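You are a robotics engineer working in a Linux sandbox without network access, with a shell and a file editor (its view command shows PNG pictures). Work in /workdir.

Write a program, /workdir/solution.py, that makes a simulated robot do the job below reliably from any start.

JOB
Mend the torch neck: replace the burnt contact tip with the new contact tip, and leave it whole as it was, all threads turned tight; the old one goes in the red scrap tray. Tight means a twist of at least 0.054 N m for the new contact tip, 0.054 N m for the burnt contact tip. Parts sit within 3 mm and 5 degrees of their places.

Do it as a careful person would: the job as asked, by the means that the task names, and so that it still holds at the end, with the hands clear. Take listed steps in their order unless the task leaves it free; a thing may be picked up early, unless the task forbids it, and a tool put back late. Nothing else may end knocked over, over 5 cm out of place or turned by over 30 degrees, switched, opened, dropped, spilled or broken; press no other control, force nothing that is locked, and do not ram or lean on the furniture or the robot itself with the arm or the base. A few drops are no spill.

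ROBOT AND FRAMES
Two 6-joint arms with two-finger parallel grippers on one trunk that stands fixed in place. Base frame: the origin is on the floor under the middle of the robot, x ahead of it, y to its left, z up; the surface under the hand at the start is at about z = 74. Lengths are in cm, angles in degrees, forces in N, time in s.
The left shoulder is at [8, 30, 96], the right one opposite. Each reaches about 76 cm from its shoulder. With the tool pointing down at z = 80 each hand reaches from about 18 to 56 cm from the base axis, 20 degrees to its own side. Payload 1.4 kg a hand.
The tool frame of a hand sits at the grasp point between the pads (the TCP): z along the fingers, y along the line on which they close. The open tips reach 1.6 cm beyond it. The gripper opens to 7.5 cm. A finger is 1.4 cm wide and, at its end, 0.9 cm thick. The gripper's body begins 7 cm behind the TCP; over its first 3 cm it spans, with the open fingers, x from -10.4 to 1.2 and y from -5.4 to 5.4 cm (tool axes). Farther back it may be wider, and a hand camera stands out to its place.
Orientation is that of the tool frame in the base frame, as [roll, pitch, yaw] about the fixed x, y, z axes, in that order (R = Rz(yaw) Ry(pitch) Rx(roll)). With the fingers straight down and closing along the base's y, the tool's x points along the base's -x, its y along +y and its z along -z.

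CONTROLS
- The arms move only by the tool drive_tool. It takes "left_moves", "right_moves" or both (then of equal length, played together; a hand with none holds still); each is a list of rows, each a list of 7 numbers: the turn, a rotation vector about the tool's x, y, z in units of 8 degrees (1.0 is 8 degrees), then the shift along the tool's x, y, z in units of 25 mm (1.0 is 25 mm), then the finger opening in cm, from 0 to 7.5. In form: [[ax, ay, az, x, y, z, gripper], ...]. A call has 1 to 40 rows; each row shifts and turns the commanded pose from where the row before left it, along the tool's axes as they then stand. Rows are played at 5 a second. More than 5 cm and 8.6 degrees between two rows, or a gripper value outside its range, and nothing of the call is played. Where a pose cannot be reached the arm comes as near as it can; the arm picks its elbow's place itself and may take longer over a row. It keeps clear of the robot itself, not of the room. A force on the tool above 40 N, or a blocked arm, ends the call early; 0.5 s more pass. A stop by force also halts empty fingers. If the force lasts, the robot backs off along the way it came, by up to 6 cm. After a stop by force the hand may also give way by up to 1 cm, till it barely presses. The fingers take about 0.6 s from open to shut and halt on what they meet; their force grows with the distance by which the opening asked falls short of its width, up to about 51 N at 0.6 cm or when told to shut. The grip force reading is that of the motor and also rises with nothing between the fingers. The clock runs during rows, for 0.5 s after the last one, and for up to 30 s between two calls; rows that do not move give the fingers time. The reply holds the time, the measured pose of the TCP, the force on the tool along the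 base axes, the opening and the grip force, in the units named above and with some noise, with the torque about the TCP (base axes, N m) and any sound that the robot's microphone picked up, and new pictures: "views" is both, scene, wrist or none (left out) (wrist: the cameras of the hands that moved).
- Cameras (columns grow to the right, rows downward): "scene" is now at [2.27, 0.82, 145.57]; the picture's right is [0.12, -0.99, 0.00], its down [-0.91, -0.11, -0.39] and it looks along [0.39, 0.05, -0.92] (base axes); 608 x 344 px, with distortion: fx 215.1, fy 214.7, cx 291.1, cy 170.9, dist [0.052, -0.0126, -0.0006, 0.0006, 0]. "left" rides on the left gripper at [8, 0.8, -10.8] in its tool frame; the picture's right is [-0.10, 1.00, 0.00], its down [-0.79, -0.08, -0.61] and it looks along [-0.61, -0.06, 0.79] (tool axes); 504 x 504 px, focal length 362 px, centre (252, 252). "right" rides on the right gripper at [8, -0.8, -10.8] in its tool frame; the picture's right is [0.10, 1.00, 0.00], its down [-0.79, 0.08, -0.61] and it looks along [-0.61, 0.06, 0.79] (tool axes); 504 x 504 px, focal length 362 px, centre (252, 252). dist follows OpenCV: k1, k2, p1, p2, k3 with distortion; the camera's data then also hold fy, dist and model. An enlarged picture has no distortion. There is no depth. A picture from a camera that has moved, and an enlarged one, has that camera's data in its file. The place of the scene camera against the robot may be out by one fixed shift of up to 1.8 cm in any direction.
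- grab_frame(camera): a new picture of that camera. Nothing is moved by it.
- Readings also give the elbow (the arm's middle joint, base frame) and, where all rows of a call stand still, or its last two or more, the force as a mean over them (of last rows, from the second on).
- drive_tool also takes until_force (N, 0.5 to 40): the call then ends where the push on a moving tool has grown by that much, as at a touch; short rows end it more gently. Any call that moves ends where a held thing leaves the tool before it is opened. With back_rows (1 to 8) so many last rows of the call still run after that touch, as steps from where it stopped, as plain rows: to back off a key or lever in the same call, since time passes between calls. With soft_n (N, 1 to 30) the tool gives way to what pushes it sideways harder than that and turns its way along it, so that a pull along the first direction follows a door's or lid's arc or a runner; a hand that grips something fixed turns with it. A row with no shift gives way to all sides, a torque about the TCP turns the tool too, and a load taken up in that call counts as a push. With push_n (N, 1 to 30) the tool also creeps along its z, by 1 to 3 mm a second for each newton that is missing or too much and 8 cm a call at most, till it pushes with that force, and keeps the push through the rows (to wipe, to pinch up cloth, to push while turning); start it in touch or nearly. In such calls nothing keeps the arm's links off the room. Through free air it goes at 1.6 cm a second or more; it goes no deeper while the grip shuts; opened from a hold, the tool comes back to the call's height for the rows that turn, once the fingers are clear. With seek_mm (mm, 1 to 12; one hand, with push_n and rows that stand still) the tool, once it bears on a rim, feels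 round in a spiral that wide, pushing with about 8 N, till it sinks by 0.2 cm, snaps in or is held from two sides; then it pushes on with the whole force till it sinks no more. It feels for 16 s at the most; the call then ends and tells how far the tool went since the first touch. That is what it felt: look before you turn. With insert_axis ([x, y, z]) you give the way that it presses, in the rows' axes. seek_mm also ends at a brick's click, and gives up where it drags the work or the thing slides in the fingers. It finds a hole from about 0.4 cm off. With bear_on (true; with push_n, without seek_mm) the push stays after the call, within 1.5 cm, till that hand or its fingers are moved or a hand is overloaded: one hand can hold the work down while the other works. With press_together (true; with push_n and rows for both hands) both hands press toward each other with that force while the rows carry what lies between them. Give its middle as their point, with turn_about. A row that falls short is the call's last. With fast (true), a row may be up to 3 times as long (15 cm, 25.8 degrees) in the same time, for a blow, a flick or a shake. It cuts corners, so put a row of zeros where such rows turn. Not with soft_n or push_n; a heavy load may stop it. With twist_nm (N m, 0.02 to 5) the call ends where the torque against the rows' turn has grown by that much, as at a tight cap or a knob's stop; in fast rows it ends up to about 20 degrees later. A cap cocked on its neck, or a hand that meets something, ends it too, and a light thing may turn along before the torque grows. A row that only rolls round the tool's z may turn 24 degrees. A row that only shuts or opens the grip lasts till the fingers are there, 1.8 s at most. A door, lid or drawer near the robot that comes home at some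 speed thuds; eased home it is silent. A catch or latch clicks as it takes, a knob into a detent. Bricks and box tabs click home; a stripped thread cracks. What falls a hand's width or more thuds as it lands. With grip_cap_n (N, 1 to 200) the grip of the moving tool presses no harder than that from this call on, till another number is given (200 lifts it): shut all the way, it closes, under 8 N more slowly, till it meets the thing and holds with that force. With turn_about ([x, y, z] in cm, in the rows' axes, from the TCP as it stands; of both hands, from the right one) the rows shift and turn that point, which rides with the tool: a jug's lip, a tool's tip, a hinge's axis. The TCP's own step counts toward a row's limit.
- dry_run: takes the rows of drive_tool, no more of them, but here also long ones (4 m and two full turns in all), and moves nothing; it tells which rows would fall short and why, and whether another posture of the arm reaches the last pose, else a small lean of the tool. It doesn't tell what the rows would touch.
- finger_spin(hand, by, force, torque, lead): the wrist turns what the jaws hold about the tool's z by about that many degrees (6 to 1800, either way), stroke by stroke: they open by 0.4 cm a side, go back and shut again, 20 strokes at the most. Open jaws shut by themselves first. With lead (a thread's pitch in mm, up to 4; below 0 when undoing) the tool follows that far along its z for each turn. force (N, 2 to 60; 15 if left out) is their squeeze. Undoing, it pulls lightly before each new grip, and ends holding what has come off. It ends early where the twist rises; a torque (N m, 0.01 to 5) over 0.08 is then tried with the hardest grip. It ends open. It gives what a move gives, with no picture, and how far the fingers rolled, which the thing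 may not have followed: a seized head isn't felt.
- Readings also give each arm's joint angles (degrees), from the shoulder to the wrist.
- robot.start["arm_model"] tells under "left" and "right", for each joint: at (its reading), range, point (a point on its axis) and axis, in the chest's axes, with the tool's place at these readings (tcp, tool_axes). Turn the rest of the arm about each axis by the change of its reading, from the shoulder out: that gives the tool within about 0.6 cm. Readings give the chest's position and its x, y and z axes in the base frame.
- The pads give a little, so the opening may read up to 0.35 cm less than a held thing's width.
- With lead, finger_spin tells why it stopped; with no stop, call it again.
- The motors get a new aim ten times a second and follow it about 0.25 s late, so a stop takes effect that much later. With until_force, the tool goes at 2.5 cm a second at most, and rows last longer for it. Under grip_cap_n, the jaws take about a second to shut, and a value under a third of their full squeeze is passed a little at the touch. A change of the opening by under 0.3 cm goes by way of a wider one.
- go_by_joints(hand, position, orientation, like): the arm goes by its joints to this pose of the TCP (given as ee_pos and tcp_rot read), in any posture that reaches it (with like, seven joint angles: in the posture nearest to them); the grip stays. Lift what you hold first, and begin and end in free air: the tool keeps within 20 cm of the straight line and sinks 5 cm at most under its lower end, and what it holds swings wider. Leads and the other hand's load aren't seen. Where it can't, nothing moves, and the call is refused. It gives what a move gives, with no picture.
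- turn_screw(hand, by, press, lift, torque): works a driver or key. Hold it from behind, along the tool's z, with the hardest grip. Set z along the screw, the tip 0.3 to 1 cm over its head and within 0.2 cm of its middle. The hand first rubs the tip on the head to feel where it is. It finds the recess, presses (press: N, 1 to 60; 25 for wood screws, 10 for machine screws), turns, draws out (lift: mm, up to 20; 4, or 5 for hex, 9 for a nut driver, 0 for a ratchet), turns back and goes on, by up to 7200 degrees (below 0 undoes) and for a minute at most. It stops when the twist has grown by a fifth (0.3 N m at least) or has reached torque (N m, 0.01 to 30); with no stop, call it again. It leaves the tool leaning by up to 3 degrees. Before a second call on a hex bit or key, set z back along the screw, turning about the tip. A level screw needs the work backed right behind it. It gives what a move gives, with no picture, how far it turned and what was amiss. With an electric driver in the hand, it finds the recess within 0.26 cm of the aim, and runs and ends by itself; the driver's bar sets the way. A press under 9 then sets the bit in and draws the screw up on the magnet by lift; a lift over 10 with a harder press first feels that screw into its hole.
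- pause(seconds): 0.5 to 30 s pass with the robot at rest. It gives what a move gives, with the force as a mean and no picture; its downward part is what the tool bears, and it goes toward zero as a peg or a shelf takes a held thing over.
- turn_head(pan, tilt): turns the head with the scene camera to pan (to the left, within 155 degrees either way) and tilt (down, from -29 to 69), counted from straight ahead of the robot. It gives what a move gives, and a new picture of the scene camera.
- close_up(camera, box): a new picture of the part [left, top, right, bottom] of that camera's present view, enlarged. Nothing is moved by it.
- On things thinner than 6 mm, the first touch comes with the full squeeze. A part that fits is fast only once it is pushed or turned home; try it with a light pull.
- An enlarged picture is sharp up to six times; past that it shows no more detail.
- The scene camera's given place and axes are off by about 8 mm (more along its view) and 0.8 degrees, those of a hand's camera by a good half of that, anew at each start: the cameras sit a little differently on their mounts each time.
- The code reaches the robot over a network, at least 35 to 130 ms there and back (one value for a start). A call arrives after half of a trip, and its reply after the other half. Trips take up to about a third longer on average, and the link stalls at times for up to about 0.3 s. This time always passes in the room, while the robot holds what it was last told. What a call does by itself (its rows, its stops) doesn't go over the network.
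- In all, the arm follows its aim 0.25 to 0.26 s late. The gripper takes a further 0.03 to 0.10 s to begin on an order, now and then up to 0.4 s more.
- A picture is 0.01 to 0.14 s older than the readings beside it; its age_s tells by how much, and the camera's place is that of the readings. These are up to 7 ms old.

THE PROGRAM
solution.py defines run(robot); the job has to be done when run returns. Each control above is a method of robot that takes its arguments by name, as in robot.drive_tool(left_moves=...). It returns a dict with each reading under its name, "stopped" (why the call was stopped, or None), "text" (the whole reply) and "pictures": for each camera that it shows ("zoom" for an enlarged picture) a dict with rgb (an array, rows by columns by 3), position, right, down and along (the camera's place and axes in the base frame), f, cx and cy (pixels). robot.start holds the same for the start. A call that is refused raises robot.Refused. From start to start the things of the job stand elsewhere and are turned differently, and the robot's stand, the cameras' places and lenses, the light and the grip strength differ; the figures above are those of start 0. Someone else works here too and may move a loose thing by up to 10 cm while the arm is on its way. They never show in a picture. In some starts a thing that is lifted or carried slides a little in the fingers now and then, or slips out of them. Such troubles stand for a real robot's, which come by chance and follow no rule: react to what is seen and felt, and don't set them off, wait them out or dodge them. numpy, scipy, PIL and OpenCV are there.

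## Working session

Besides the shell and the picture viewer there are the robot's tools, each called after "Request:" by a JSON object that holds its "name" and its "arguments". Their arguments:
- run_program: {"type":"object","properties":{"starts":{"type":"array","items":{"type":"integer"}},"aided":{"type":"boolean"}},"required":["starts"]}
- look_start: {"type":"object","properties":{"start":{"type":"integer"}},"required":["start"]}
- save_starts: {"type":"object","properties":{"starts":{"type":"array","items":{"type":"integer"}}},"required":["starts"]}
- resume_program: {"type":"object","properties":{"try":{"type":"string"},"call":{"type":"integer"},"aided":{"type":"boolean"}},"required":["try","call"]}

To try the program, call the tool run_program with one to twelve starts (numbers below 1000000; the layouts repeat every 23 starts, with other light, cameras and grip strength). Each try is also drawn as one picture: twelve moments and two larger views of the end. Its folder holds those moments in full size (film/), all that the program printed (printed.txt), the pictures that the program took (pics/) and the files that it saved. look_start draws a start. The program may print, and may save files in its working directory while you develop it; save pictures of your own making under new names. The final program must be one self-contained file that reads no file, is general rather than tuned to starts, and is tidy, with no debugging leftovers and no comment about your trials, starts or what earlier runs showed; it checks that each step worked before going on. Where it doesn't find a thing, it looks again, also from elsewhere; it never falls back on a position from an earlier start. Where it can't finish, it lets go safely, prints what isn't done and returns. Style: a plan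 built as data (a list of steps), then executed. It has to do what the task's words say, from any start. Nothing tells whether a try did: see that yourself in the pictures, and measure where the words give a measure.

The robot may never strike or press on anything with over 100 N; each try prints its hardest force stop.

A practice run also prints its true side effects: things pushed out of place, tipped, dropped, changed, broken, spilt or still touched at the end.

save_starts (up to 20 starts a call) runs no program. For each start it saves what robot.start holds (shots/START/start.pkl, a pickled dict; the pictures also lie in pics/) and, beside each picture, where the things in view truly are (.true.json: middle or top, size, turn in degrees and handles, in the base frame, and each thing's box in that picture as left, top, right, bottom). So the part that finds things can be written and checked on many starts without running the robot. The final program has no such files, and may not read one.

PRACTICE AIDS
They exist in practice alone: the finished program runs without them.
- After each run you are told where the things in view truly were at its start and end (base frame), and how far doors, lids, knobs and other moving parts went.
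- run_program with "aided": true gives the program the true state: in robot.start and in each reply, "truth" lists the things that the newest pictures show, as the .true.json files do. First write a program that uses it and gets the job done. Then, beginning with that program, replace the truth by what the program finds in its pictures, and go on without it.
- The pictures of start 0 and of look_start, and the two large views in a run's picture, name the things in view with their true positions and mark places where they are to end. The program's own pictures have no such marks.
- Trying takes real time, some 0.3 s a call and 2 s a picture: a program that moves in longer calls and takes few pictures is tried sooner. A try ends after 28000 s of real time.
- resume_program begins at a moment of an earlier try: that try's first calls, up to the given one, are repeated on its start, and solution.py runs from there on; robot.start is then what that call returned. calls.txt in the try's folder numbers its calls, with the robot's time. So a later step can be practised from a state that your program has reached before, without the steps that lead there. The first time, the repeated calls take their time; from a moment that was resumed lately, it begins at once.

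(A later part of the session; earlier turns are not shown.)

```bash
cd /workdir; cat src/c_fit.py src/d_eye.py
```

```text
# ---------------------------------------------------------------- seeing turned parts

class Shape:
    """A turned part as (radius, height) outlines: its solid, and the edges and colour that show."""

    def __init__(self, solid, sides, rings, painted, middle):
        self.solid, self.sides, self.rings = np.array(solid), sides, rings
        self.painted, self.middle = np.array(painted), middle
        self.radius, self.length = self.solid.max(0)

    def edges(self, origin, axis):
        """Points, tangents and outward marks of the edges that a camera at (0, 0, 0) sees."""
        height = -origin @ axis
        toward = -origin - height * axis
        distance = np.linalg.norm(toward)
        frame = np.array([toward / distance, np.cross(axis, toward / distance), axis])
        points, tangents = [], []
        for (r0, h0), (r1, h1), count in self.sides:
            slope = (r1 - r0) / (h1 - h0)
            cos = np.clip((r0 + slope * (height - h0)) / distance, -1, 1)
            share = (np.arange(count) + 0.5) / count
            for sin in np.sqrt(1 - cos ** 2) * np.array([1, -1]):
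                radius = r0 + (r1 - r0) * share
                points.append(np.c_[radius * cos, radius * sin, h0 + (h1 - h0) * share])
                tangents.append(np.tile([slope * cos, slope * sin, 1], (count, 1)))
        for radius, level, count in self.rings:
            phase = (np.arange(count) + 0.5) * 2 * np.pi / count
            points.append(np.c_[radius * np.cos(phase), radius * np.sin(phase), np.full(count, level)])
            tangents.append(np.c_[-np.sin(phase), np.cos(phase), np.zeros(count)])
        points, tangents = np.vstack(points), np.vstack(tangents)
        along = np.r_[np.arange(0.02, 0.6, 0.04), np.arange(0.6, 8, 0.15)]
        rays = points[:, None] + unit([distance, 0, height] - points)[:, None] * along[:, None]
        wall = np.interp(rays[..., 2], self.solid[:, 1], self.solid[:, 0], left=-1, right=-1)
        seen = ~(np.hypot(rays[..., 0], rays[..., 1]) < wall - 0.006).any(1)
        return origin + points @ frame, tangents @ frame, seen

    def hull(self, origin, axis, outline=None):
        """Circles of points round the part."""
        outline = self.solid if outline is None else outline
        x = unit(np.cross(axis, [0.3, 0.2, 0.9] if abs(axis[2]) < 0.8 else [1.0, 0, 0]))
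        phase = np.linspace(0, 2 * np.pi, 24, endpoint=False)[:, None]
        circle = np.cos(phase) * x + np.sin(phase) * np.cross(axis, x)
        return origin + outline[:, 1, None, None] * axis + outline[:, 0, None, None] * circle

    def mask(self, picture, origin, axis, size, offset=(0, 0), outline=None):
        mask = np.zeros(size, np.uint8)
        circles = (pixel(picture, self.hull(origin, axis, self.painted if outline is None else outline)) + offset) * 16
        for a, b in zip(circles, circles[1:]):
            cv2.fillConvexPoly(mask, cv2.convexHull(np.vstack([a, b]).astype(np.int32)), 1, shift=4)
        return mask


NECK = Shape(solid=[(1.236, -1.6), (1.24, 0), (1.24, 4.383), (0.694, 6.9)],
             sides=[((1.236, -1.45), (1.236, -0.1), 8), ((1.24, 0.1), (1.24, 4.383), 28), ((1.24, 4.383), (0.694, 6.9), 18)],
             rings=[(0.694, 6.9, 40), (0.465, 6.9, 40), (1.24, 0, 40), (1.236, -1.59, 40), (1.24, 1.515, 40)],
             painted=[(1.24, 0), (1.24, 4.383), (0.694, 6.9)], middle=3.5)
NOZZLE = Shape(NECK.solid[1:], NECK.sides[1:], NECK.rings[:3] + NECK.rings[4:], NECK.painted, 3.5)
HOLDER = Shape(solid=[(1.236, -1.6), (1.236, 0), (0.909, 0.001), (0.909, 1.07), (0.69, 1.526), (0.69, 3.136), (0.648, 3.195)],
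               sides=[((1.236, -1.5), (1.236, -0.1), 14), ((0.909, 0.1), (0.909, 1.07), 10), ((0.909, 1.07), (0.69, 1.526), 3),
                      ((0.69, 1.6), (0.69, 3.1), 16)],
               rings=[(1.236, -1.6, 44), (1.236, 0, 30), (0.909, 0.002, 40), (0.69, 2.29, 30)],
               painted=[(0.909, 0), (0.909, 1.07), (0.69, 1.526), (0.69, 3.17)], middle=1.2)
MOUTH = Shape(HOLDER.solid, HOLDER.sides, HOLDER.rings + [(0.45, 3.196, 30), (0.69, 3.136, 36)], HOLDER.painted, 1.6)
TIP = Shape(solid=[(0.38, 0), (0.38, 0.799), (0.588, 0.8), (0.588, 2.72), (0.236, 4.2)],
            sides=[((0.588, 0.9), (0.588, 2.72), 20), ((0.588, 2.72), (0.236, 4.2), 16)],
            rings=[(0.588, 0.8, 48), (0.06, 4.2, 12), (0.236, 4.2, 24)],
            painted=[(0.38, 0), (0.38, 0.799), (0.6, 0.8), (0.6, 2.7), (0.25, 4.2)], middle=2.4)


def balanced(picture):
    """The picture's colours with the cast taken out; most of what is seen is grey."""
    return cv2.GaussianBlur(picture["rgb"].astype(np.float32) / picture["cast"], (0, 0), 0.7)


def colour_cast(rgb):
    sample = rgb[::3, ::3].reshape(-1, 3).astype(np.float32)
    sample = sample[(sample.mean(1) > 50) & (sample.max(1) < 245)]
    return np.median(sample / sample.mean(1, keepdims=True), 0).astype(np.float32)


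def ramp(x, low, high):
    return np.clip((x - low) / (high - low), 0, 1)


def warm(picture, low, high, strength=0.3):
    """How surely each pixel has a warm hue between low and high (0 is red, 1 is yellow)."""
    red, green, blue = cv2.split(balanced(picture))
    hue = (green - blue) / np.maximum(red - blue, 1)
    return ramp((red - blue) / (red + 12), strength - 0.1, strength + 0.1) * ramp(hue, low - 0.05, low + 0.05) * ramp(-hue, -high - 0.05, -high + 0.05)


def copper(picture):
    return warm(picture, 0.15, 0.56)


def brass(picture):
    return warm(picture, 0.55, 0.9)


def tray_red(picture):
    return warm(picture, -0.2, 0.15, 0.45)


def plate_blue(picture):
    red, _, blue = cv2.split(balanced(picture))
    return ramp((blue - red) / (blue + 12), 0.2, 0.36)


def sooty(picture):
    brightness = balanced(picture).max(2)
    return ramp(-brightness / np.percentile(brightness, 70), -0.62, -0.48) * (1 - tray_red(picture)) * (1 - plate_blue(picture))


def blobs(colour, gap=1):
    """The pixels (column, row) of each patch of a colour; patches less than `gap` apart count as one."""
    mask = (colour > 0.5).astype(np.uint8)
    labels = cv2.connectedComponents(cv2.dilate(mask, np.ones((gap, gap), np.uint8)))[1] * mask
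    sizes = np.bincount(labels.ravel())
    return [np.argwhere(labels == k)[:, ::-1] for k in range(1, len(sizes)) if sizes[k] > 25]


def match(shape, picture, colour, origin, axis, reach):
    """Shift a part's expected outline onto the colour in the picture. Returns its origin and a score."""
    best, pad = (origin, -1.0), 160
    padded = cv2.copyMakeBorder(colour.astype(np.float32), pad, pad, pad, pad, cv2.BORDER_CONSTANT)
    centre = origin + shape.middle * axis
    for scale in (1.0, 0.93, 1.07):
        place = centre * scale - shape.middle * axis
        outline = pixel(picture, shape.hull(place, axis, shape.painted)).reshape(-1, 2)
        rim = max(2, int(0.2 * shape.painted[:, 0].max() * 2 * picture["f"] / centre[2]))
        corner = np.floor(outline.min(0)).astype(int) - rim - 1
        size = np.ceil(outline.max(0)).astype(int) + rim + 1 - corner
        if centre[2] < 3 or (size >= np.array(padded.shape[::-1])).any():
            continue
        inside = shape.mask(picture, place, axis, size[::-1], -corner)
        around = cv2.dilate(inside, cv2.getStructuringElement(cv2.MORPH_ELLIPSE, (2 * rim + 1,) * 2)) - inside
        score = cv2.matchTemplate(padded, (inside / inside.sum() - 0.8 * around / around.sum()).astype(np.float32), cv2.TM_CCORR)
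        rows, columns = np.indices(score.shape)
        shift = np.stack([columns, rows], -1) - pad - corner
        away = np.linalg.norm(shift, axis=-1) / (reach * picture["f"] / centre[2])
        at = np.unravel_index(np.argmax(np.where(away < 1, score - 0.1 * away ** 2, -9)), score.shape)
        if away[at] < 1 and score[at] > best[1]:
            found = ray(picture, pixel(picture, centre) + shift[at]) * centre[2] * scale
            best = (found - shape.middle * axis, float(score[at]))
    return best


def nearest_edges(image, pixels, normals, reach):
    """Offset along each normal of the likeliest edge, and its strength."""
    along = np.arange(-reach - 3, reach + 3.01, 0.5)
    profile = 0
    for side in (-1.5, 0, 1.5):
        at = (pixels[:, None] + normals[:, None] * along[:, None] + side * (normals[:, None, ::-1] * [1, -1])).astype(np.float32)
        profile = profile + cv2.remap(image, at[..., 0], at[..., 1], cv2.INTER_LINEAR, borderMode=cv2.BORDER_REPLICATE) / 3
    slope = 2 * np.linalg.norm(gaussian_filter1d(profile, max(1.6, reach / 3), axis=1, order=1), axis=2)
    peak = (slope >= np.roll(slope, 1, 1)) & (slope > np.roll(slope, -1, 1)) & (np.abs(along) <= reach)
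    score = np.where(peak, np.sqrt(slope) * np.exp(-0.75 * (along / reach) ** 2), 0)
    rows, at = np.arange(len(pixels)), np.clip(score.argmax(1), 1, len(along) - 2)
    before, top, after = slope[rows, at - 1], slope[rows, at], slope[rows, at + 1]
    offset = along[at] + 0.5 * np.clip(0.5 * (before - after) / np.minimum(before - 2 * top + after, -1e-6), -1, 1)
    return offset, np.where(score.max(1) > 0, top, 0)


class Sighting:
    """A part's pose in a camera's frame, and the share of its edges that were found there."""

    def __init__(self, origin, axis, quality=0.0):
        self.origin, self.axis, self.quality = origin, axis, quality

    def moved(self, frame):
        return Sighting(apply(frame, self.origin), frame[:3, :3] @ self.axis, self.quality)

    def at(self, height):
        return self.origin + height * self.axis

    def frame(self):
        """A frame with its z along the axis and its y as near as can be to the outer frame's y."""
        x = np.cross([0, 1, 0], self.axis)
        x = unit(x if np.linalg.norm(x) > 0.1 else np.cross(UP, self.axis))
        return pose(np.c_[x, np.cross(self.axis, x), self.axis], self.origin)

    def standing(self):
        return self.axis[2] > 0.7


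def fit_edges(shape, picture, image, origin, axis, expected, doubt, hidden, reaches):
    """Pull a part's edges onto those of the picture; `doubt` (degrees) ties its axis to the expected one."""
    size = np.array(image.shape[1::-1])
    quality = 0.0
    for reach in reaches:
        points, tangents, seen = shape.edges(origin, axis)
        pixels = pixel(picture, points)
        seen &= (pixels > 4).all(1) & (pixels < size - 5).all(1) & ~hidden(points)
        if seen.sum() < 20:
            return Sighting(origin, axis, 0.0)
        points, tangents, pixels = points[seen], tangents[seen], pixels[seen]
        normals = unit(pixel(picture, points + 1e-3 * tangents) - pixels)[:, ::-1] * [-1, 1]
        offset, strength = nearest_edges(image, pixels, normals, reach)
        trust = np.minimum(1, strength / 5) * (strength > 1.2)
        centre = origin + shape.middle * axis
        push = np.c_[normals, -(normals * points[:, :2]).sum(1) / points[:, 2]] * picture["f"] / points[:, 2:]
        first = unit(np.cross(axis, centre))
        swings = np.array([first, np.cross(axis, first)])
        jacobian = np.c_[push, np.cross(points - centre, push) @ swings.T]
        noise = max(0.45, reach / 5)
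        tie = np.diag([0.05, 0.05, 0.05, 0, 0]) + np.diag([0, 0, 0, 1, 1]) * (3 * noise / math.radians(doubt)) ** 2
        wanted = np.r_[0, 0, 0, swings @ np.cross(axis, expected)]
        step = np.zeros(5)
        for spread in (3, 2, 1, 1, 1):
            weight = trust / (1 + ((offset - jacobian @ step) / (noise * spread)) ** 2)
            step = np.linalg.solve(jacobian.T @ (jacobian * weight[:, None]) + tie, jacobian.T @ (weight * offset) + tie @ wanted)
        axis = turn(step[3:] @ swings) @ axis
        origin = centre + step[:3] - shape.middle * axis
        quality = float(np.mean((strength > 1.2) * np.exp(-0.5 * ((offset - jacobian @ step) / 0.8) ** 2)))
    return Sighting(origin, axis, quality)


def fit(shape, picture, origin, axis, doubt, hidden):
    """The best of several edge fits that start round a guess."""
    red, green, blue = cv2.split(picture["rgb"].astype(np.float32))
    image = np.dstack([(red + green + blue) * 0.233, red - blue, (red + blue) / 2 - green])
    centre = origin + shape.middle * axis
    first = unit(np.cross(axis, centre))
    fits = []
    for scale, tilt, reach in [(1, 0, 5), (1, 0, 18), (1, 1, 10), (1, -1, 10), (0.96, 0, 10), (1.04, 0, 10)]:
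        guess = turn(first * math.radians(tilt * min(doubt, 5))) @ axis
        reaches = [r for r in (18, 14, 10, 10, 7, 7, 5, 5, 3, 3, 2.5, 2.5) if r <= reach]
        fits.append(fit_edges(shape, picture, image, centre * scale - shape.middle * guess, guess, axis, doubt, hidden, reaches))
    return max(fits, key=lambda found: found.quality)



def spot(shape, picture, colour):
    """Poses in the room, standing or lying on the bench, in which a part would explain a patch of its colour.
    For each patch a list of them, the likeliest first; the quality is the overlap with the patch."""
    to_camera, patches = np.linalg.inv(picture["camera"]), []
    for blob in blobs(colour):
        middle, guesses = blob.mean(0), []
        for axis in [UP] + [heading(yaw) for yaw in range(0, 360, 6)]:
            level = TABLE + (shape.middle if axis[2] else shape.radius)
            guess = Sighting(ground(picture, middle, level) - shape.middle * axis, axis)
            seen = guess.moved(to_camera)
            span = shape.length * picture["f"] / max(seen.at(shape.middle)[2], 8)
            if np.ptp(blob, axis=0).max() > 1.4 * span or len(blob) < 0.05 * span ** 2:
                continue
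            size = int(3 * span)
            mask = shape.mask(picture, seen.origin, seen.axis, (size, size), size / 2 - middle)
            if not mask.any():
                continue
            centre = np.argwhere(mask).mean(0)[::-1]
            columns, rows = np.clip(np.rint(blob - middle + centre), 0, size - 1).astype(int).T
            shared = mask[rows, columns].sum()
            origin = ground(picture, middle - centre + size / 2, level) - shape.middle * axis
            guesses.append(Sighting(origin, axis, shared / (len(blob) + mask.sum() - shared) + 0.1 * axis[2]))
        if guesses:
            patches.append(sorted(guesses, key=lambda guess: -guess.quality))
    return patches


# ---------------------------------------------------------------- the bench

NECK_HEIGHT = 10.4     # of the nozzle's foot over the bench; the heights below are counted from that foot
MOUTH_HEIGHT = 3.2     # where the holder's threaded bore opens
SEAT_HEIGHT = 2.4      # the foot of a tip that is screwed home
TRAY_SIZE = np.array([6.5, 4.5, 2.8])
TRAY_FLOOR = 0.4
# Boxes (two corners, rounding) in a frame that has its origin under the neck and its x toward the clamp.
FIXTURE = [((2.3, -3.8, 0), (13.7, 3.8, 1.2), 0), ((6, -1.6, 0), (16, 1.6, 6), 0),
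           ((0, -0.8, 2.8), (7, 0.8, 5.2), 0.7), ((-0.8, -0.8, 4), (0.8, 0.8, 9), 0.7),
           ((-1.25, -1.25, 8), (1.25, 1.25, 11.6), 1.1), ((-0.7, -0.7, 10), (0.7, 0.7, 13.7), 0.6),
           ((-18, -1.6, 0), (-10, 1.6, 0.8), 0), ((-16, -1.6, 0), (-12, 1.6, 1.4), 0)]
TRAY_WALLS = [((-6.5, -4.5, 0), (6.5, -3.9, 2.8), 0), ((-6.5, 3.9, 0), (6.5, 4.5, 2.8), 0),
              ((-6.5, -4.5, 0), (-5.9, 4.5, 2.8), 0), ((5.9, -4.5, 0), (6.5, 4.5, 2.8), 0)]
# The leaflet, in a frame at the lower edge of its large blue drawing: x up its slope, z out of its face.
LEAFLET = [((-3, -12.5, -6), (30, 30, 0), 0)]
LEAFLET_SLOPE = 54
# The top view of the bench: its corner (x, y), the size of a cell, and the number of cells.
MAP_CORNER, MAP_CELL, MAP_CELLS = np.array([10.0, -48.0]), 0.25, (300, 384)


class Part:
    """A loose part. `place` is its pose in the room, or None while it is in the hand or lost."""

    def __init__(self, name, shape, colour, grip):
        self.name, self.shape, self.colour, self.grip = name, shape, colour, grip
        self.place = None
        self.mistaken = []    # places where the part seemed to be, but was not

    def middle(self):
        return self.place.at(self.shape.middle)


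def cell_of(points):
    cells = np.rint((np.asarray(points)[..., :2] - MAP_CORNER) / MAP_CELL).astype(int)
    return np.clip(cells, 0, np.subtract(MAP_CELLS, 1))


def top_view(picture, image, level):
    """An image laid onto a level plane, as a map of the bench; 0 where the picture does not reach."""
    cells = np.moveaxis(np.indices(MAP_CELLS), 0, -1) * MAP_CELL + MAP_CORNER
    points = apply(np.linalg.inv(picture["camera"]), np.dstack([cells, np.full(MAP_CELLS, level)]))
    points[..., 2] = np.maximum(points[..., 2], 0.1)
    at = np.clip(pixel(picture, points), -9, 9999).astype(np.float32)
    return cv2.remap(image.astype(np.float32), at[..., 0], at[..., 1], cv2.INTER_LINEAR)


def rectangle(picture, blob, level):
    """Middle, length, width and yaw of the rectangle round a patch that lies at this level."""
    centre, (a, b), yaw = cv2.minAreaRect(ground(picture, blob, level)[:, :2].astype(np.float32))
    return np.r_[centre, level], max(a, b), min(a, b), yaw + (90 if b > a else 0)


class Bench:
    """What is known of the things on the bench, and how far points are from them."""

    def __init__(self):
        self.neck = self.fixture = self.tray = self.leaflet = None
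        self.nozzle = Part("nozzle", NOZZLE, copper, 2.4)
        self.burnt = Part("burnt tip", TIP, sooty, 2.35)
        self.new = Part("new tip", TIP, copper, 2.35)
        self.parts = [self.nozzle, self.burnt, self.new]

    def on_neck(self, part):
        if part.place is None or part.place.origin[2] < self.neck[2] - 1.5:
            return False
        return np.linalg.norm((part.place.origin - self.neck)[:2]) < 0.8

    def in_tray(self, point):
        return self.tray is not None and (np.abs(apply(np.linalg.inv(self.tray), point)[:2]) < TRAY_SIZE[:2]).all()

    def distances(self, points, skip=None):
        """How far each point is from the nearest thing; the bench top itself is left out."""
        solids = [(self.fixture, FIXTURE), (self.tray, TRAY_WALLS), (self.leaflet, LEAFLET)]
        for part in self.parts:
            if part.place is not None and part is not skip:
                r = part.shape.radius
                solids.append((part.place.frame(), [((-r, -r, -0.2), (r, r, part.shape.length + 0.1), 0.8 * r)]))
        nearest = np.full(len(points), np.inf)
        for frame, boxes in solids:
            if frame is not None:
                local = (points - frame[:3, 3]) @ frame[:3, :3]
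                for low, high, rounding in boxes:
                    out = np.maximum(low - local, local - high) + rounding
                    far = np.sqrt((np.maximum(out, 0) ** 2).sum(1)) + np.minimum(out.max(1), 0) - rounding
                    nearest = np.minimum(nearest, far)
        return nearest

    # -- finding things in a picture

    def find_neck(self, picture):
        """The neck is where a copper nozzle stands over the end of a blue plate."""
        best, colour, to_camera = 0.35, copper(picture), np.linalg.inv(picture["camera"])
        for blob in blobs(plate_blue(picture), 15):
            centre, length, width, yaw = rectangle(picture, blob, TABLE + 0.8)
            for way in (yaw, yaw + 180) if 9.5 < length < 12.5 and 2.8 < width < 8.7 else ():
                foot = centre - 8 * heading(way) + (NECK_HEIGHT - 0.8) * UP
                guess = Sighting(foot, UP).moved(to_camera)
                origin, score = match(NOZZLE, picture, colour, guess.origin, guess.axis, 3.0)
                score -= 0.1 * abs(width - 7.3)
                if score > best:
                    middle = pixel(picture, origin + NOZZLE.middle * guess.axis)
                    best, self.neck = score, ground(picture, middle, foot[2] + NOZZLE.middle) - NOZZLE.middle * UP
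                    self.fixture = flat_pose(self.neck, way)
        note("neck", neck=self.neck, score=best)
        return self.neck is not None

    def find_leaflet(self, picture):
        """The leaflet shows by the nearest of the long blue strips in its drawings."""
        strips = [rectangle(picture, blob, TABLE + 2.3) for blob in blobs(plate_blue(picture))]
        strips = [s for s in strips if 11.5 < s[1] < 15.5 and 2.2 < s[2] < 5.5
                  and np.linalg.norm(apply(np.linalg.inv(self.fixture), s[0]) - [8, 0, 0]) > 7]
        if strips:
            centre, _, width, yaw = min(strips, key=lambda strip: np.linalg.norm(strip[0][:2]))
            yaw += 90 if heading(yaw + 90) @ centre > 0 else -90
            slope = turn(UP * math.radians(yaw)) @ turn([0, -math.radians(LEAFLET_SLOPE), 0])
            self.leaflet = pose(slope, centre - width / 2 * heading(yaw))

    def find_tray(self, picture):
        """Lay the tray's outline over the red in the picture; what is dark may hide a part of it."""
        red = tray_red(picture)
        evidence = top_view(picture, red - (1 - red) * (1 - sooty(picture)), TABLE + 1.5)
        evidence = cv2.GaussianBlur(evidence, (0, 0), 0.7 / MAP_CELL)
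        cells = (np.moveaxis(np.indices((65, 65)), 0, -1) - 32) * MAP_CELL
        best, tray = 0.4, None
        for yaw in range(0, 180, 5):
            inside = (np.abs(cells @ flat_pose(UP, yaw)[:2, :2]) < TRAY_SIZE[:2]).all(2).astype(np.float32)
            score = cv2.filter2D(evidence, -1, inside / inside.sum(), borderType=cv2.BORDER_CONSTANT)
            at = np.unravel_index(np.argmax(score), score.shape)
            if score[at] > best:
                best, tray = score[at], flat_pose(MAP_CORNER + np.array(at) * MAP_CELL, yaw)
        note("tray", tray=tray if tray is None else np.r_[tray[:2, 3], yaw_of(tray[:3, 0])], score=best)
        self.tray = self.tray if tray is None else tray
        return tray is not None

    def candidates(self, part, picture, colour=None):
        """The patches of a picture that may be this part, loose on the bench; the likeliest first."""
        patches = []
        for guesses in spot(part.shape, picture, part.colour(picture) if colour is None else colour):
            middle = guesses[0].at(part.shape.middle)
            if self.leaflet is not None:
                x, y, z = apply(np.linalg.inv(self.leaflet), middle)
                if z < 0.3 and LEAFLET[0][0][1] < y < LEAFLET[0][1][1]:
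                    continue
            if guesses[0].quality > 0.4 and np.linalg.norm(middle - self.neck) < 40:
                patches.append(guesses)
        return sorted(patches, key=lambda guesses: -guesses[0].quality)

    def bare(self, picture):
        """A map of how far each place of the bench is from the nearest edge or thing."""
        rgb = cv2.GaussianBlur(balanced(picture), (0, 0), 0.8)
        grey = rgb.mean(2)
        slope = np.hypot(*np.gradient(np.log(grey + 10)))
        plain = (slope < 0.025) & (np.ptp(rgb, axis=2) < 0.2 * grey) & (grey > 0.55 * np.median(grey))
        labels = cv2.connectedComponents((top_view(picture, plain, TABLE) > 0.5).astype(np.uint8), connectivity=4)[1]
        near = labels[tuple(cell_of([self.neck + 10 * heading(yaw) for yaw in range(0, 360, 5)]).T)]
        bench = labels == np.bincount(near, near > 0).argmax()
        return cv2.distanceTransform(bench.astype(np.uint8), cv2.DIST_L2, 5) * MAP_CELL
```

```bash
cd /workdir; cat src/e_hand.py
```

```text
# ---------------------------------------------------------------- the hand

HELD = np.array([0.0, 0.0, 1.0])    # the point between the pads through which a gripped part's axis runs
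HOVER = 8.0                         # how far behind a grip the hand stops to look
# A fingertip and the edges of its outline, in the tool's frame with y counted outward from the pad.
FINGERTIP = np.array([0.68, 0.16, 1.42])
FINGER_EDGES = [((0.54, 0.005, 1.52), (-0.06, 0.005, 1.52), 12), ((0.64, 0.295, 1.29), (0.64, 0.46, 0.44), 12),
                ((0.68, 0.12, 1.415), (0.68, 0.22, 1.415), 7), ((0.65, 0.02, 1.39), (0.65, 0.07, 1.39), 4)]
# Views of the neck for the calibration: yaw from the arm's bearing, lean, distance, height over the nozzle's foot.
CALIBRATION_VIEWS = [(0, 20, 5, 13), (-55, 15, 3, 10.5), (-25, 25, 4, 9.6), (0, 45, 6, 7.5),
                     (55, 15, 3, 10.5), (25, 8, 3, 10.5), (0, 15, 3, 9.6)]


@functools.lru_cache(maxsize=None)
def hand_points(opening):
    """Points on the fingers, the body, the wrist and the camera, in the tool's frame."""
    points = []
    for back in (0.1, 0.8, 1.6, 2.6, 3.6, 4.6, 5.6, 6.6, 7.6):
        for x in np.linspace(-0.7 - 1.18 * back, 0.7, 2 + int(1.2 * back)):
            points += [(x, side * (opening / 2 + y), 1.6 - back) for y in (0, 0.9 + 0.18 * back) for side in (-1, 1)]
    points += itertools.product(np.linspace(-10.4, 1.2, 9), np.linspace(-5.4, 5.4, 9), (-6.5, -10))
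    points += [3.5 * heading(yaw) + [-4.4, 0, z] for yaw in range(0, 360, 36) for z in range(-12, -28, -2)]
    points += itertools.product((6.9, 8.6, 10.3), (-2.5, -0.8, 0.8, 2.5), (-9.9, -11.6, -13.3))
    points += itertools.product((2.5, 4, 5.5), (-1.2, 1.2), (-11,))
    return np.array(points, float)


def upright(hold, foot, yaw):
    """The tool pose in which a held part stands upright with its foot at this point."""
    return pose(turn(UP * math.radians(yaw)), foot) @ np.linalg.inv(hold.frame())


def lean_of(hold):
    """The tool's lean at which a held part is upright."""
    return math.degrees(math.atan2(-hold.axis[0], -hold.axis[2]))


def grip_pose(part, yaw, lean):
    """The tool pose for gripping a part; for a lying one the yaw is drawn onto its axis."""
    point = part.place.at(part.grip)
    if not part.place.standing():
        yaw += wrapped(2 * (yaw_of(part.place.axis) - yaw)) / 2
        lowest = 0.6 * math.cos(math.radians(lean)) + 0.7 * abs(math.sin(math.radians(lean)))
        point = point + UP * max(0, lowest + 0.08 - part.shape.radius)
    return tool_pose(point, yaw, lean, HELD)


class Hand(Arm):
    """An arm that knows the bench: it keeps clear of things, looks at parts, and picks them up."""

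    def __init__(self, robot, side, bench):
        super().__init__(robot, side)
        self.bench = bench
        self.part = self.hold = None    # the loose part in the fingers, and its pose in the tool's frame
        self.views, self.fingertips, self.calibrated = [], [], False
        outward = 1 if side == "left" else -1
        self.rest_q = self.solve(tool_pose([28, 38 * outward, TABLE + 24], 20 * outward, 20))

    # -- keeping clear of things

    def outline(self):
        points = hand_points(round(self.opening, 1))
        if self.part is None:
            return points
        return np.vstack([points, self.part.shape.hull(self.hold.origin, self.hold.axis)[:, ::3].reshape(-1, 3)])

    def clearance(self, q):
        points = apply(self.tool(q), self.outline())
        return min(self.bench.distances(points).min(), points[:, 2].min() - TABLE)

    def room(self, tool, opening, skip=None):
        """The hand's clearance in a pose, as a share of what is wanted; little is wanted near the grip."""
        local = hand_points(round(opening, 1))
        points, far = apply(tool, local), np.linalg.norm(local - HELD, axis=1)
        gaps = np.minimum(self.bench.distances(points, skip), np.where(far > 4, points[:, 2] - TABLE, np.inf))
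        return (gaps / np.minimum(0.3 + 0.12 * far, 1.5)).min()

    def raised(self, q, level):
        """A posture over this one in which all of the hand is above a level, or None."""
        tool = self.tool(q)
        for tilt in (0, 8, 16, 24, 32, 45):
            tilted = swung(tool, tool[:3, 3], heading(self.bearing(tool[:3, 3]) - 90) * math.radians(tilt))
            lift = level - apply(tilted, self.outline())[:, 2].min()
            found = q if tilt == 0 and lift <= 0 else self.solve(shifted(tilted, max(lift, 0) * UP), q)
            if found is not None:
                return found
        return None

    def travel(self, goal):
        """Go to a posture: up, over all things on the bench, and down."""
        wanted = min(1.5, self.clearance(self.q) - 0.3, self.clearance(goal) - 0.3)
        for level in TABLE + np.array([8.5, 12, 15.5, 19, 23]):
            stops = [self.q, self.raised(self.q, level), self.raised(goal, level), goal]
            if any(stop is None for stop in stops):
                continue
            path = []
            for a, b in zip(stops, stops[1:]):
                path += [] if a is b else self.sweep(b, a) + [b]
            if all(self.clearance(q) > wanted for q in path):
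                return self.follow(path)
        raise Trouble("the %s hand has no free way" % self.side)

    def go(self, tool):
        goal = self.solve(tool)
        if goal is None:
            raise Trouble("a place is out of the %s arm's reach" % self.side)
        self.travel(goal)

    def resting(self):
        return np.abs(self.q - self.rest_q).max() < 5

    def rest(self):
        if not self.resting():
            self.travel(self.rest_q)

    def widest_turn(self, poses, most, opening):
        """The widest span of yaws, up to `most` degrees, in which the hand can take all of `poses(yaw)`; or None."""
        bearing = self.bearing(poses(0)[0][:3, 3])

        @functools.lru_cache(maxsize=None)
        def works(yaw):
            tools = poses(bearing + yaw)
            return all(self.room(tool, opening) > 0.6 and self.solve(tool, margin=4) is not None for tool in tools)
        for span in range(most, -1, -20):
            for middle in sorted(range(-120, 121, 10), key=abs):
                if all(works(yaw) for yaw in range(middle - span // 2, middle + span // 2 + 1, 10)):
                    return bearing + middle - span // 2, bearing + middle + span // 2
        return None

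    # -- looking

    def hidden(self, points):
        """Which points, in the hand camera's frame, the gripper hides."""
        share = np.linspace(0.01, 0.7, 70)[:, None]
        x, y, z = np.moveaxis(apply(self.eye(), points[:, None] * (1 - share)), -1, 0)
        back, out = 1.65 - z, np.abs(y) - self.opening / 2
        finger = (back > 0) & (out > 0.04) & (out < 0.4 + 0.25 * back) & (x < 0.75) & (x > -0.7 - 1.18 * back)
        return (finger | ((z < -5.8) & (x < 1.3) & (np.abs(y) < 5.5))).any(1)

    def sight(self, shape, colour, guess, reach, doubt, frame=None):
        """Find a part within `reach` cm and about `doubt` degrees of a guess, or None. Both are in the
        room's frame, unless the camera's pose in another frame is given."""
        frame = self.camera() if frame is None else frame
        guess = guess.moved(np.linalg.inv(frame))
        origin = guess.origin
        if reach > 0.8:
            picture = self.snap()
            origin, score = match(shape, picture, colour(picture), origin, guess.axis, reach)
            if score < 0.25:
                return None
        picture = self.zoom(shape.hull(origin, guess.axis))
        origin, score = match(shape, picture, colour(picture), origin, guess.axis, 0.8)
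        found = fit(shape, picture, origin, guess.axis, doubt, self.hidden)
        note("sight", arm=self, picture=picture, found=found, shape=shape, guess=guess, score=score)
        return found.moved(frame) if found.quality > 0.45 and score > 0.15 else None

    def examine(self, part, around, reach):
        """Look for a part, standing or lying, within `reach` cm of a point; its pose in the room, or None."""
        for guesses in self.bench.candidates(part, self.snap())[:3]:
            if np.linalg.norm((guesses[0].at(part.shape.middle) - around)[:2]) > reach:
                continue
            lying = [guess for guess in guesses if not guess.standing()]
            turned = [guess for guess in lying if guess.axis @ lying[0].axis < 0]
            chosen = [guess for guess in guesses if guess.standing() or guess in lying[:1] + turned[:1]]
            seen = [guess.moved(np.linalg.inv(self.camera())) for guess in chosen]
            picture = self.zoom([part.shape.hull(guess.origin, guess.axis) for guess in seen], 6)
            best = Sighting(around, UP, 0.45)
            for guess, start in zip(chosen, seen):
                found = fit(part.shape, picture, start.origin, start.axis, 2 if guess.standing() else 6, self.hidden)
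                note("sight", arm=self, picture=picture, found=found, shape=part.shape, guess=start, score=guess.quality)
                found = found.moved(self.camera())
                rise = (found.at(part.shape.middle) - guess.at(part.shape.middle))[2]
                if found.quality > best.quality and -1.5 < rise < 2.0:
                    best = found
                if best.quality > 0.72:
                    break
            if best.quality > 0.45:
                return best
        return None

    def check_hold(self):
        """See how the held part sits in the fingers now."""
        shape, middle = self.part.shape, self.hold.at(self.part.grip)
        for reach, swing in ((0.8, 0), (2.5, 0), (2.5, 20), (2.5, -20), (2.5, 40), (2.5, -40)):
            self.feel()
            guess = self.hold.moved(swung(np.eye(4), middle, [0, math.radians(swing), 0]))
            found = self.sight(shape, self.part.colour, guess, reach, 10, self.eye())
            if found is not None and abs(found.at(self.part.grip)[1]) < 0.4:
                self.hold = found
                return
        raise Trouble("the %s can't be made out in the fingers" % self.part.name)

    def feel(self):
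        """Make sure that the held part is still between the pads."""
        if self.opening < 0.5:
            name, self.part = self.part.name, None
            raise Trouble("the %s slipped out of the fingers" % name)

    # -- calibration

    def watch_fingertips(self):
        """Note the rays on which the hand camera sees the two fingertips."""
        to_camera = np.linalg.inv(self.eye())
        for side in (-1, 1):
            finger = to_camera @ pose(np.diag([1, side, 1]), [0, side * self.opening / 2, 0])
            picture = self.zoom(apply(finger, FINGERTIP), most=4.5)
            down, right = np.gradient(cv2.GaussianBlur(picture["rgb"].astype(np.float32), (0, 0), 1.1), axis=(0, 1))
            score, size = 0, len(down)
            for a, b, count in FINGER_EDGES:
                points = pixel(picture, apply(finger, np.linspace(a, b, count))) - pixel(picture, apply(finger, FINGERTIP))
                x, y = unit(points[-1] - points[0]).tolist()
                edge = np.linalg.norm(down * x - right * y, axis=2) - np.linalg.norm(right * x + down * y, axis=2)
                edge = np.pad(np.log1p(np.maximum(edge, 0) / 2), size)
                score += sum(edge[row:row + size, column:column + size] for column, row in np.rint(points).astype(int) + size)
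            at = np.unravel_index(np.argmax(score), score.shape)
            self.fingertips.append((apply(self.eye() @ finger, FINGERTIP), ray(picture, at[::-1])))

    def fit_errors(self):
        """Fit the arm's errors to its views of the upright neck and of its own fingertips. Returns the views' misses."""
        def misses(errors):
            eye, out = self.eye(errors), []
            for q, slack, seen, height, doubt in self.views:
                found = seen.moved(self.tool(q, slack, errors) @ eye)
                out += [(found.at(height) - self.bench.neck - height * UP) / 0.08, np.degrees(found.axis[:2]) / doubt]
            for end, direction in self.fingertips:
                end = apply(np.linalg.inv(eye), end)
                out.append((end[:2] - direction[:2] * end[2]) / 0.025)
            return np.concatenate(out + [errors / ERROR_SIZE])
        result = least_squares(misses, self.errors, loss="soft_l1", f_scale=2.0, max_nfev=30)
        self.errors = result.x
        note("calibrate", errors=result.x, rest=result.fun[:-len(result.x)])
        return np.abs(result.fun[:5 * len(self.views)]).reshape(-1, 5).max(1)

    def calibrate(self):
        """Look at the neck from all sides, to learn where the hand and its camera truly are."""
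        neck, covered = self.bench.neck, self.bench.on_neck(self.bench.nozzle)
        shape, colour, doubt = (NOZZLE, copper, 0.3) if covered else (HOLDER, brass, 1.0)
        self.views, self.fingertips, misses = [], [], np.zeros(0)
        self.fingers(7.5)
        for offset, lean, distance, height in CALIBRATION_VIEWS:
            yaw = self.bearing(neck) + offset
            point = neck + UP * (height if self.views else max(height, 13)) - distance * heading(yaw)
            goals = (self.solve(tool_pose(point, yaw, lean + more)) for more in range(0, 30, 5))
            goal = next((goal for goal in goals if goal is not None), None)
            if goal is None:
                continue
            self.travel(goal)
            if len(self.fingertips) < 6:
                self.watch_fingertips()
            seen = self.sight(shape, colour, Sighting(neck, UP), 2.5 if self.views else 7, 8)
            if seen is not None:
                self.views.append((self.q, self.slack, seen.moved(np.linalg.inv(self.camera())), shape.middle, doubt))
                misses = self.fit_errors()
        if (misses < 3).sum() < 4:
            raise Trouble("the %s hand's views of the neck don't agree" % self.side)
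        self.calibrated = True

    # -- gripping

    def grips(self, part):
        """The ways (cost, yaw, lean) in which the hand could grip a part without touching anything else."""
        place, opening = part.place, 2 * part.shape.radius + 2.2
        bearing = self.bearing(part.middle())
        if place.standing():
            choices = itertools.product(bearing + np.arange(-105, 106, 15), (15, 22, 30, 38, 45, 52))
        else:
            choices = itertools.product(yaw_of(place.axis) + np.array([0, 180]), (-28, -15, 0, 15, 30, 40, 50))
        for yaw, lean in choices:
            tool = grip_pose(part, yaw, lean)
            room = min(self.room(backed(tool, back), opening, part) for back in (0, 2, 4, 6, HOVER))
            for back in (0, HOVER):
                line = np.linspace(part.middle(), apply(backed(tool, back), self.eye()[:3, 3]), 20)[2:]
                room = min(room, 0.6 + self.bench.distances(line, part).min() / 2)
            held_at = lean if part is self.bench.burnt else lean_of(place.moved(np.linalg.inv(tool)))
            if room > 0.4:
                cost = abs(held_at - 15) / 25 + (held_at < -30) + (wrapped(yaw - bearing) / 70) ** 2
                yield cost + 6 * max(0, 1.3 - room) ** 2, yaw, lean

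    def lifted(self, part, tool):
        """Where the hand takes a part that it has gripped."""
        return shifted(tool, 8.5 * UP) if self.bench.on_neck(part) else shifted(backed(tool, 5), 2 * UP)

    def close_in(self, part, yaw, lean):
        """From the hover, bring the fingers round a part, watching it all the way, and shut them."""
        def look():
            found = self.sight(part.shape, part.colour, part.place, 0.8, 2 if part.place.standing() else 6)
            if found is None:
                raise Trouble("the %s is not where it was" % part.name)
            part.place = found
            return grip_pose(part, yaw, lean)
        tolerance = (0.2, 0.1, 0.2, 2.5, 6) if part.place.standing() else (0.25, 0.15, 0.1, 2.5, 4)
        self.anchor()
        self.slide(backed(grip_pose(part, yaw, lean), 3.5), 0.8)
        self.slide(look(), 0.5)
        for _ in range(3):
            target = look()
            if np.abs(self.miss(target, HELD, tolerance)[0]).max() < 1.3:
                break
            self.settle(target, HELD, tolerance, 4)
        hold = part.place.moved(np.linalg.inv(self.tool()))
        self.fingers(2 * part.shape.radius + 0.7, 2, grip_cap_n=200)
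        self.shut(part)
        hold.origin[1] -= hold.at(part.grip)[1]
        self.part, self.hold = part, hold

    def shut(self, part, rows=4, **options):
        self.fingers(0, rows, **options)
        if abs(self.opening - 2 * part.shape.radius) > 0.5:
            raise Trouble("the fingers did not close on the %s" % part.name)

    def pull(self, height, enough):
        """Pull upward with growing force, by aiming up to `height` cm higher; whether the hand rose `enough`."""
        start, q = self.tool(), self.q
        aims = self.led(self.line(shifted(start, height * UP), 0.2))
        for first in range(0, len(aims), 3):
            self.send(aims[first:first + 3] + aims[first:first + 3][-1:])
            rose = (self.tool() - start)[2, 3]
            note("pull", aim=min(height, 0.2 * first + 0.6), rose=round(rose, 2), force=self.force)
            if rose > enough:
                return True
        self.send([q])
        return False

    def comes_free(self):
        """Whether what the fingers hold follows a light pull."""
        return self.pull(0.6, 0.33) and self.pull(0.8, 0.55)

    def let_go(self, back=5.0):
        """Open the fingers a little and draw them back from what they held."""
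        self.anchor()
        self.fingers(min(7.5, self.opening + 2.2) if self.grip < 1 else self.grip)
        self.part = None
        self.slide(backed(self.tool(), back), 0.8)

    def laid(self, point, yaw, lean):
        """The tool pose in which the held part just touches down, with its middle over a point."""
        tool = tool_pose(point, yaw, lean)
        middle, lowest = apply(tool, self.hold.at(self.part.shape.middle)), apply(tool, self.outline())[:, 2].min()
        return shifted(tool, point - [middle[0], middle[1], lowest])

    def way_down(self, point, leans):
        """The best yaw and lean for putting the held part down at a point, or None."""
        choices = itertools.product(range(-90, 91, 15), leans)
        for offset, lean in sorted(choices, key=lambda choice: abs(choice[0]) + 2 * abs(choice[1] - leans[0])):
            yaw = self.bearing(point) + offset
            tool = self.laid(point, yaw, lean)
            tools = [tool, shifted(tool, 5 * UP), backed(tool, 5)]
            if all(self.room(t, self.opening + 2) > 0.9 and self.solve(t) is not None for t in tools):
                return yaw, lean
        return None
```

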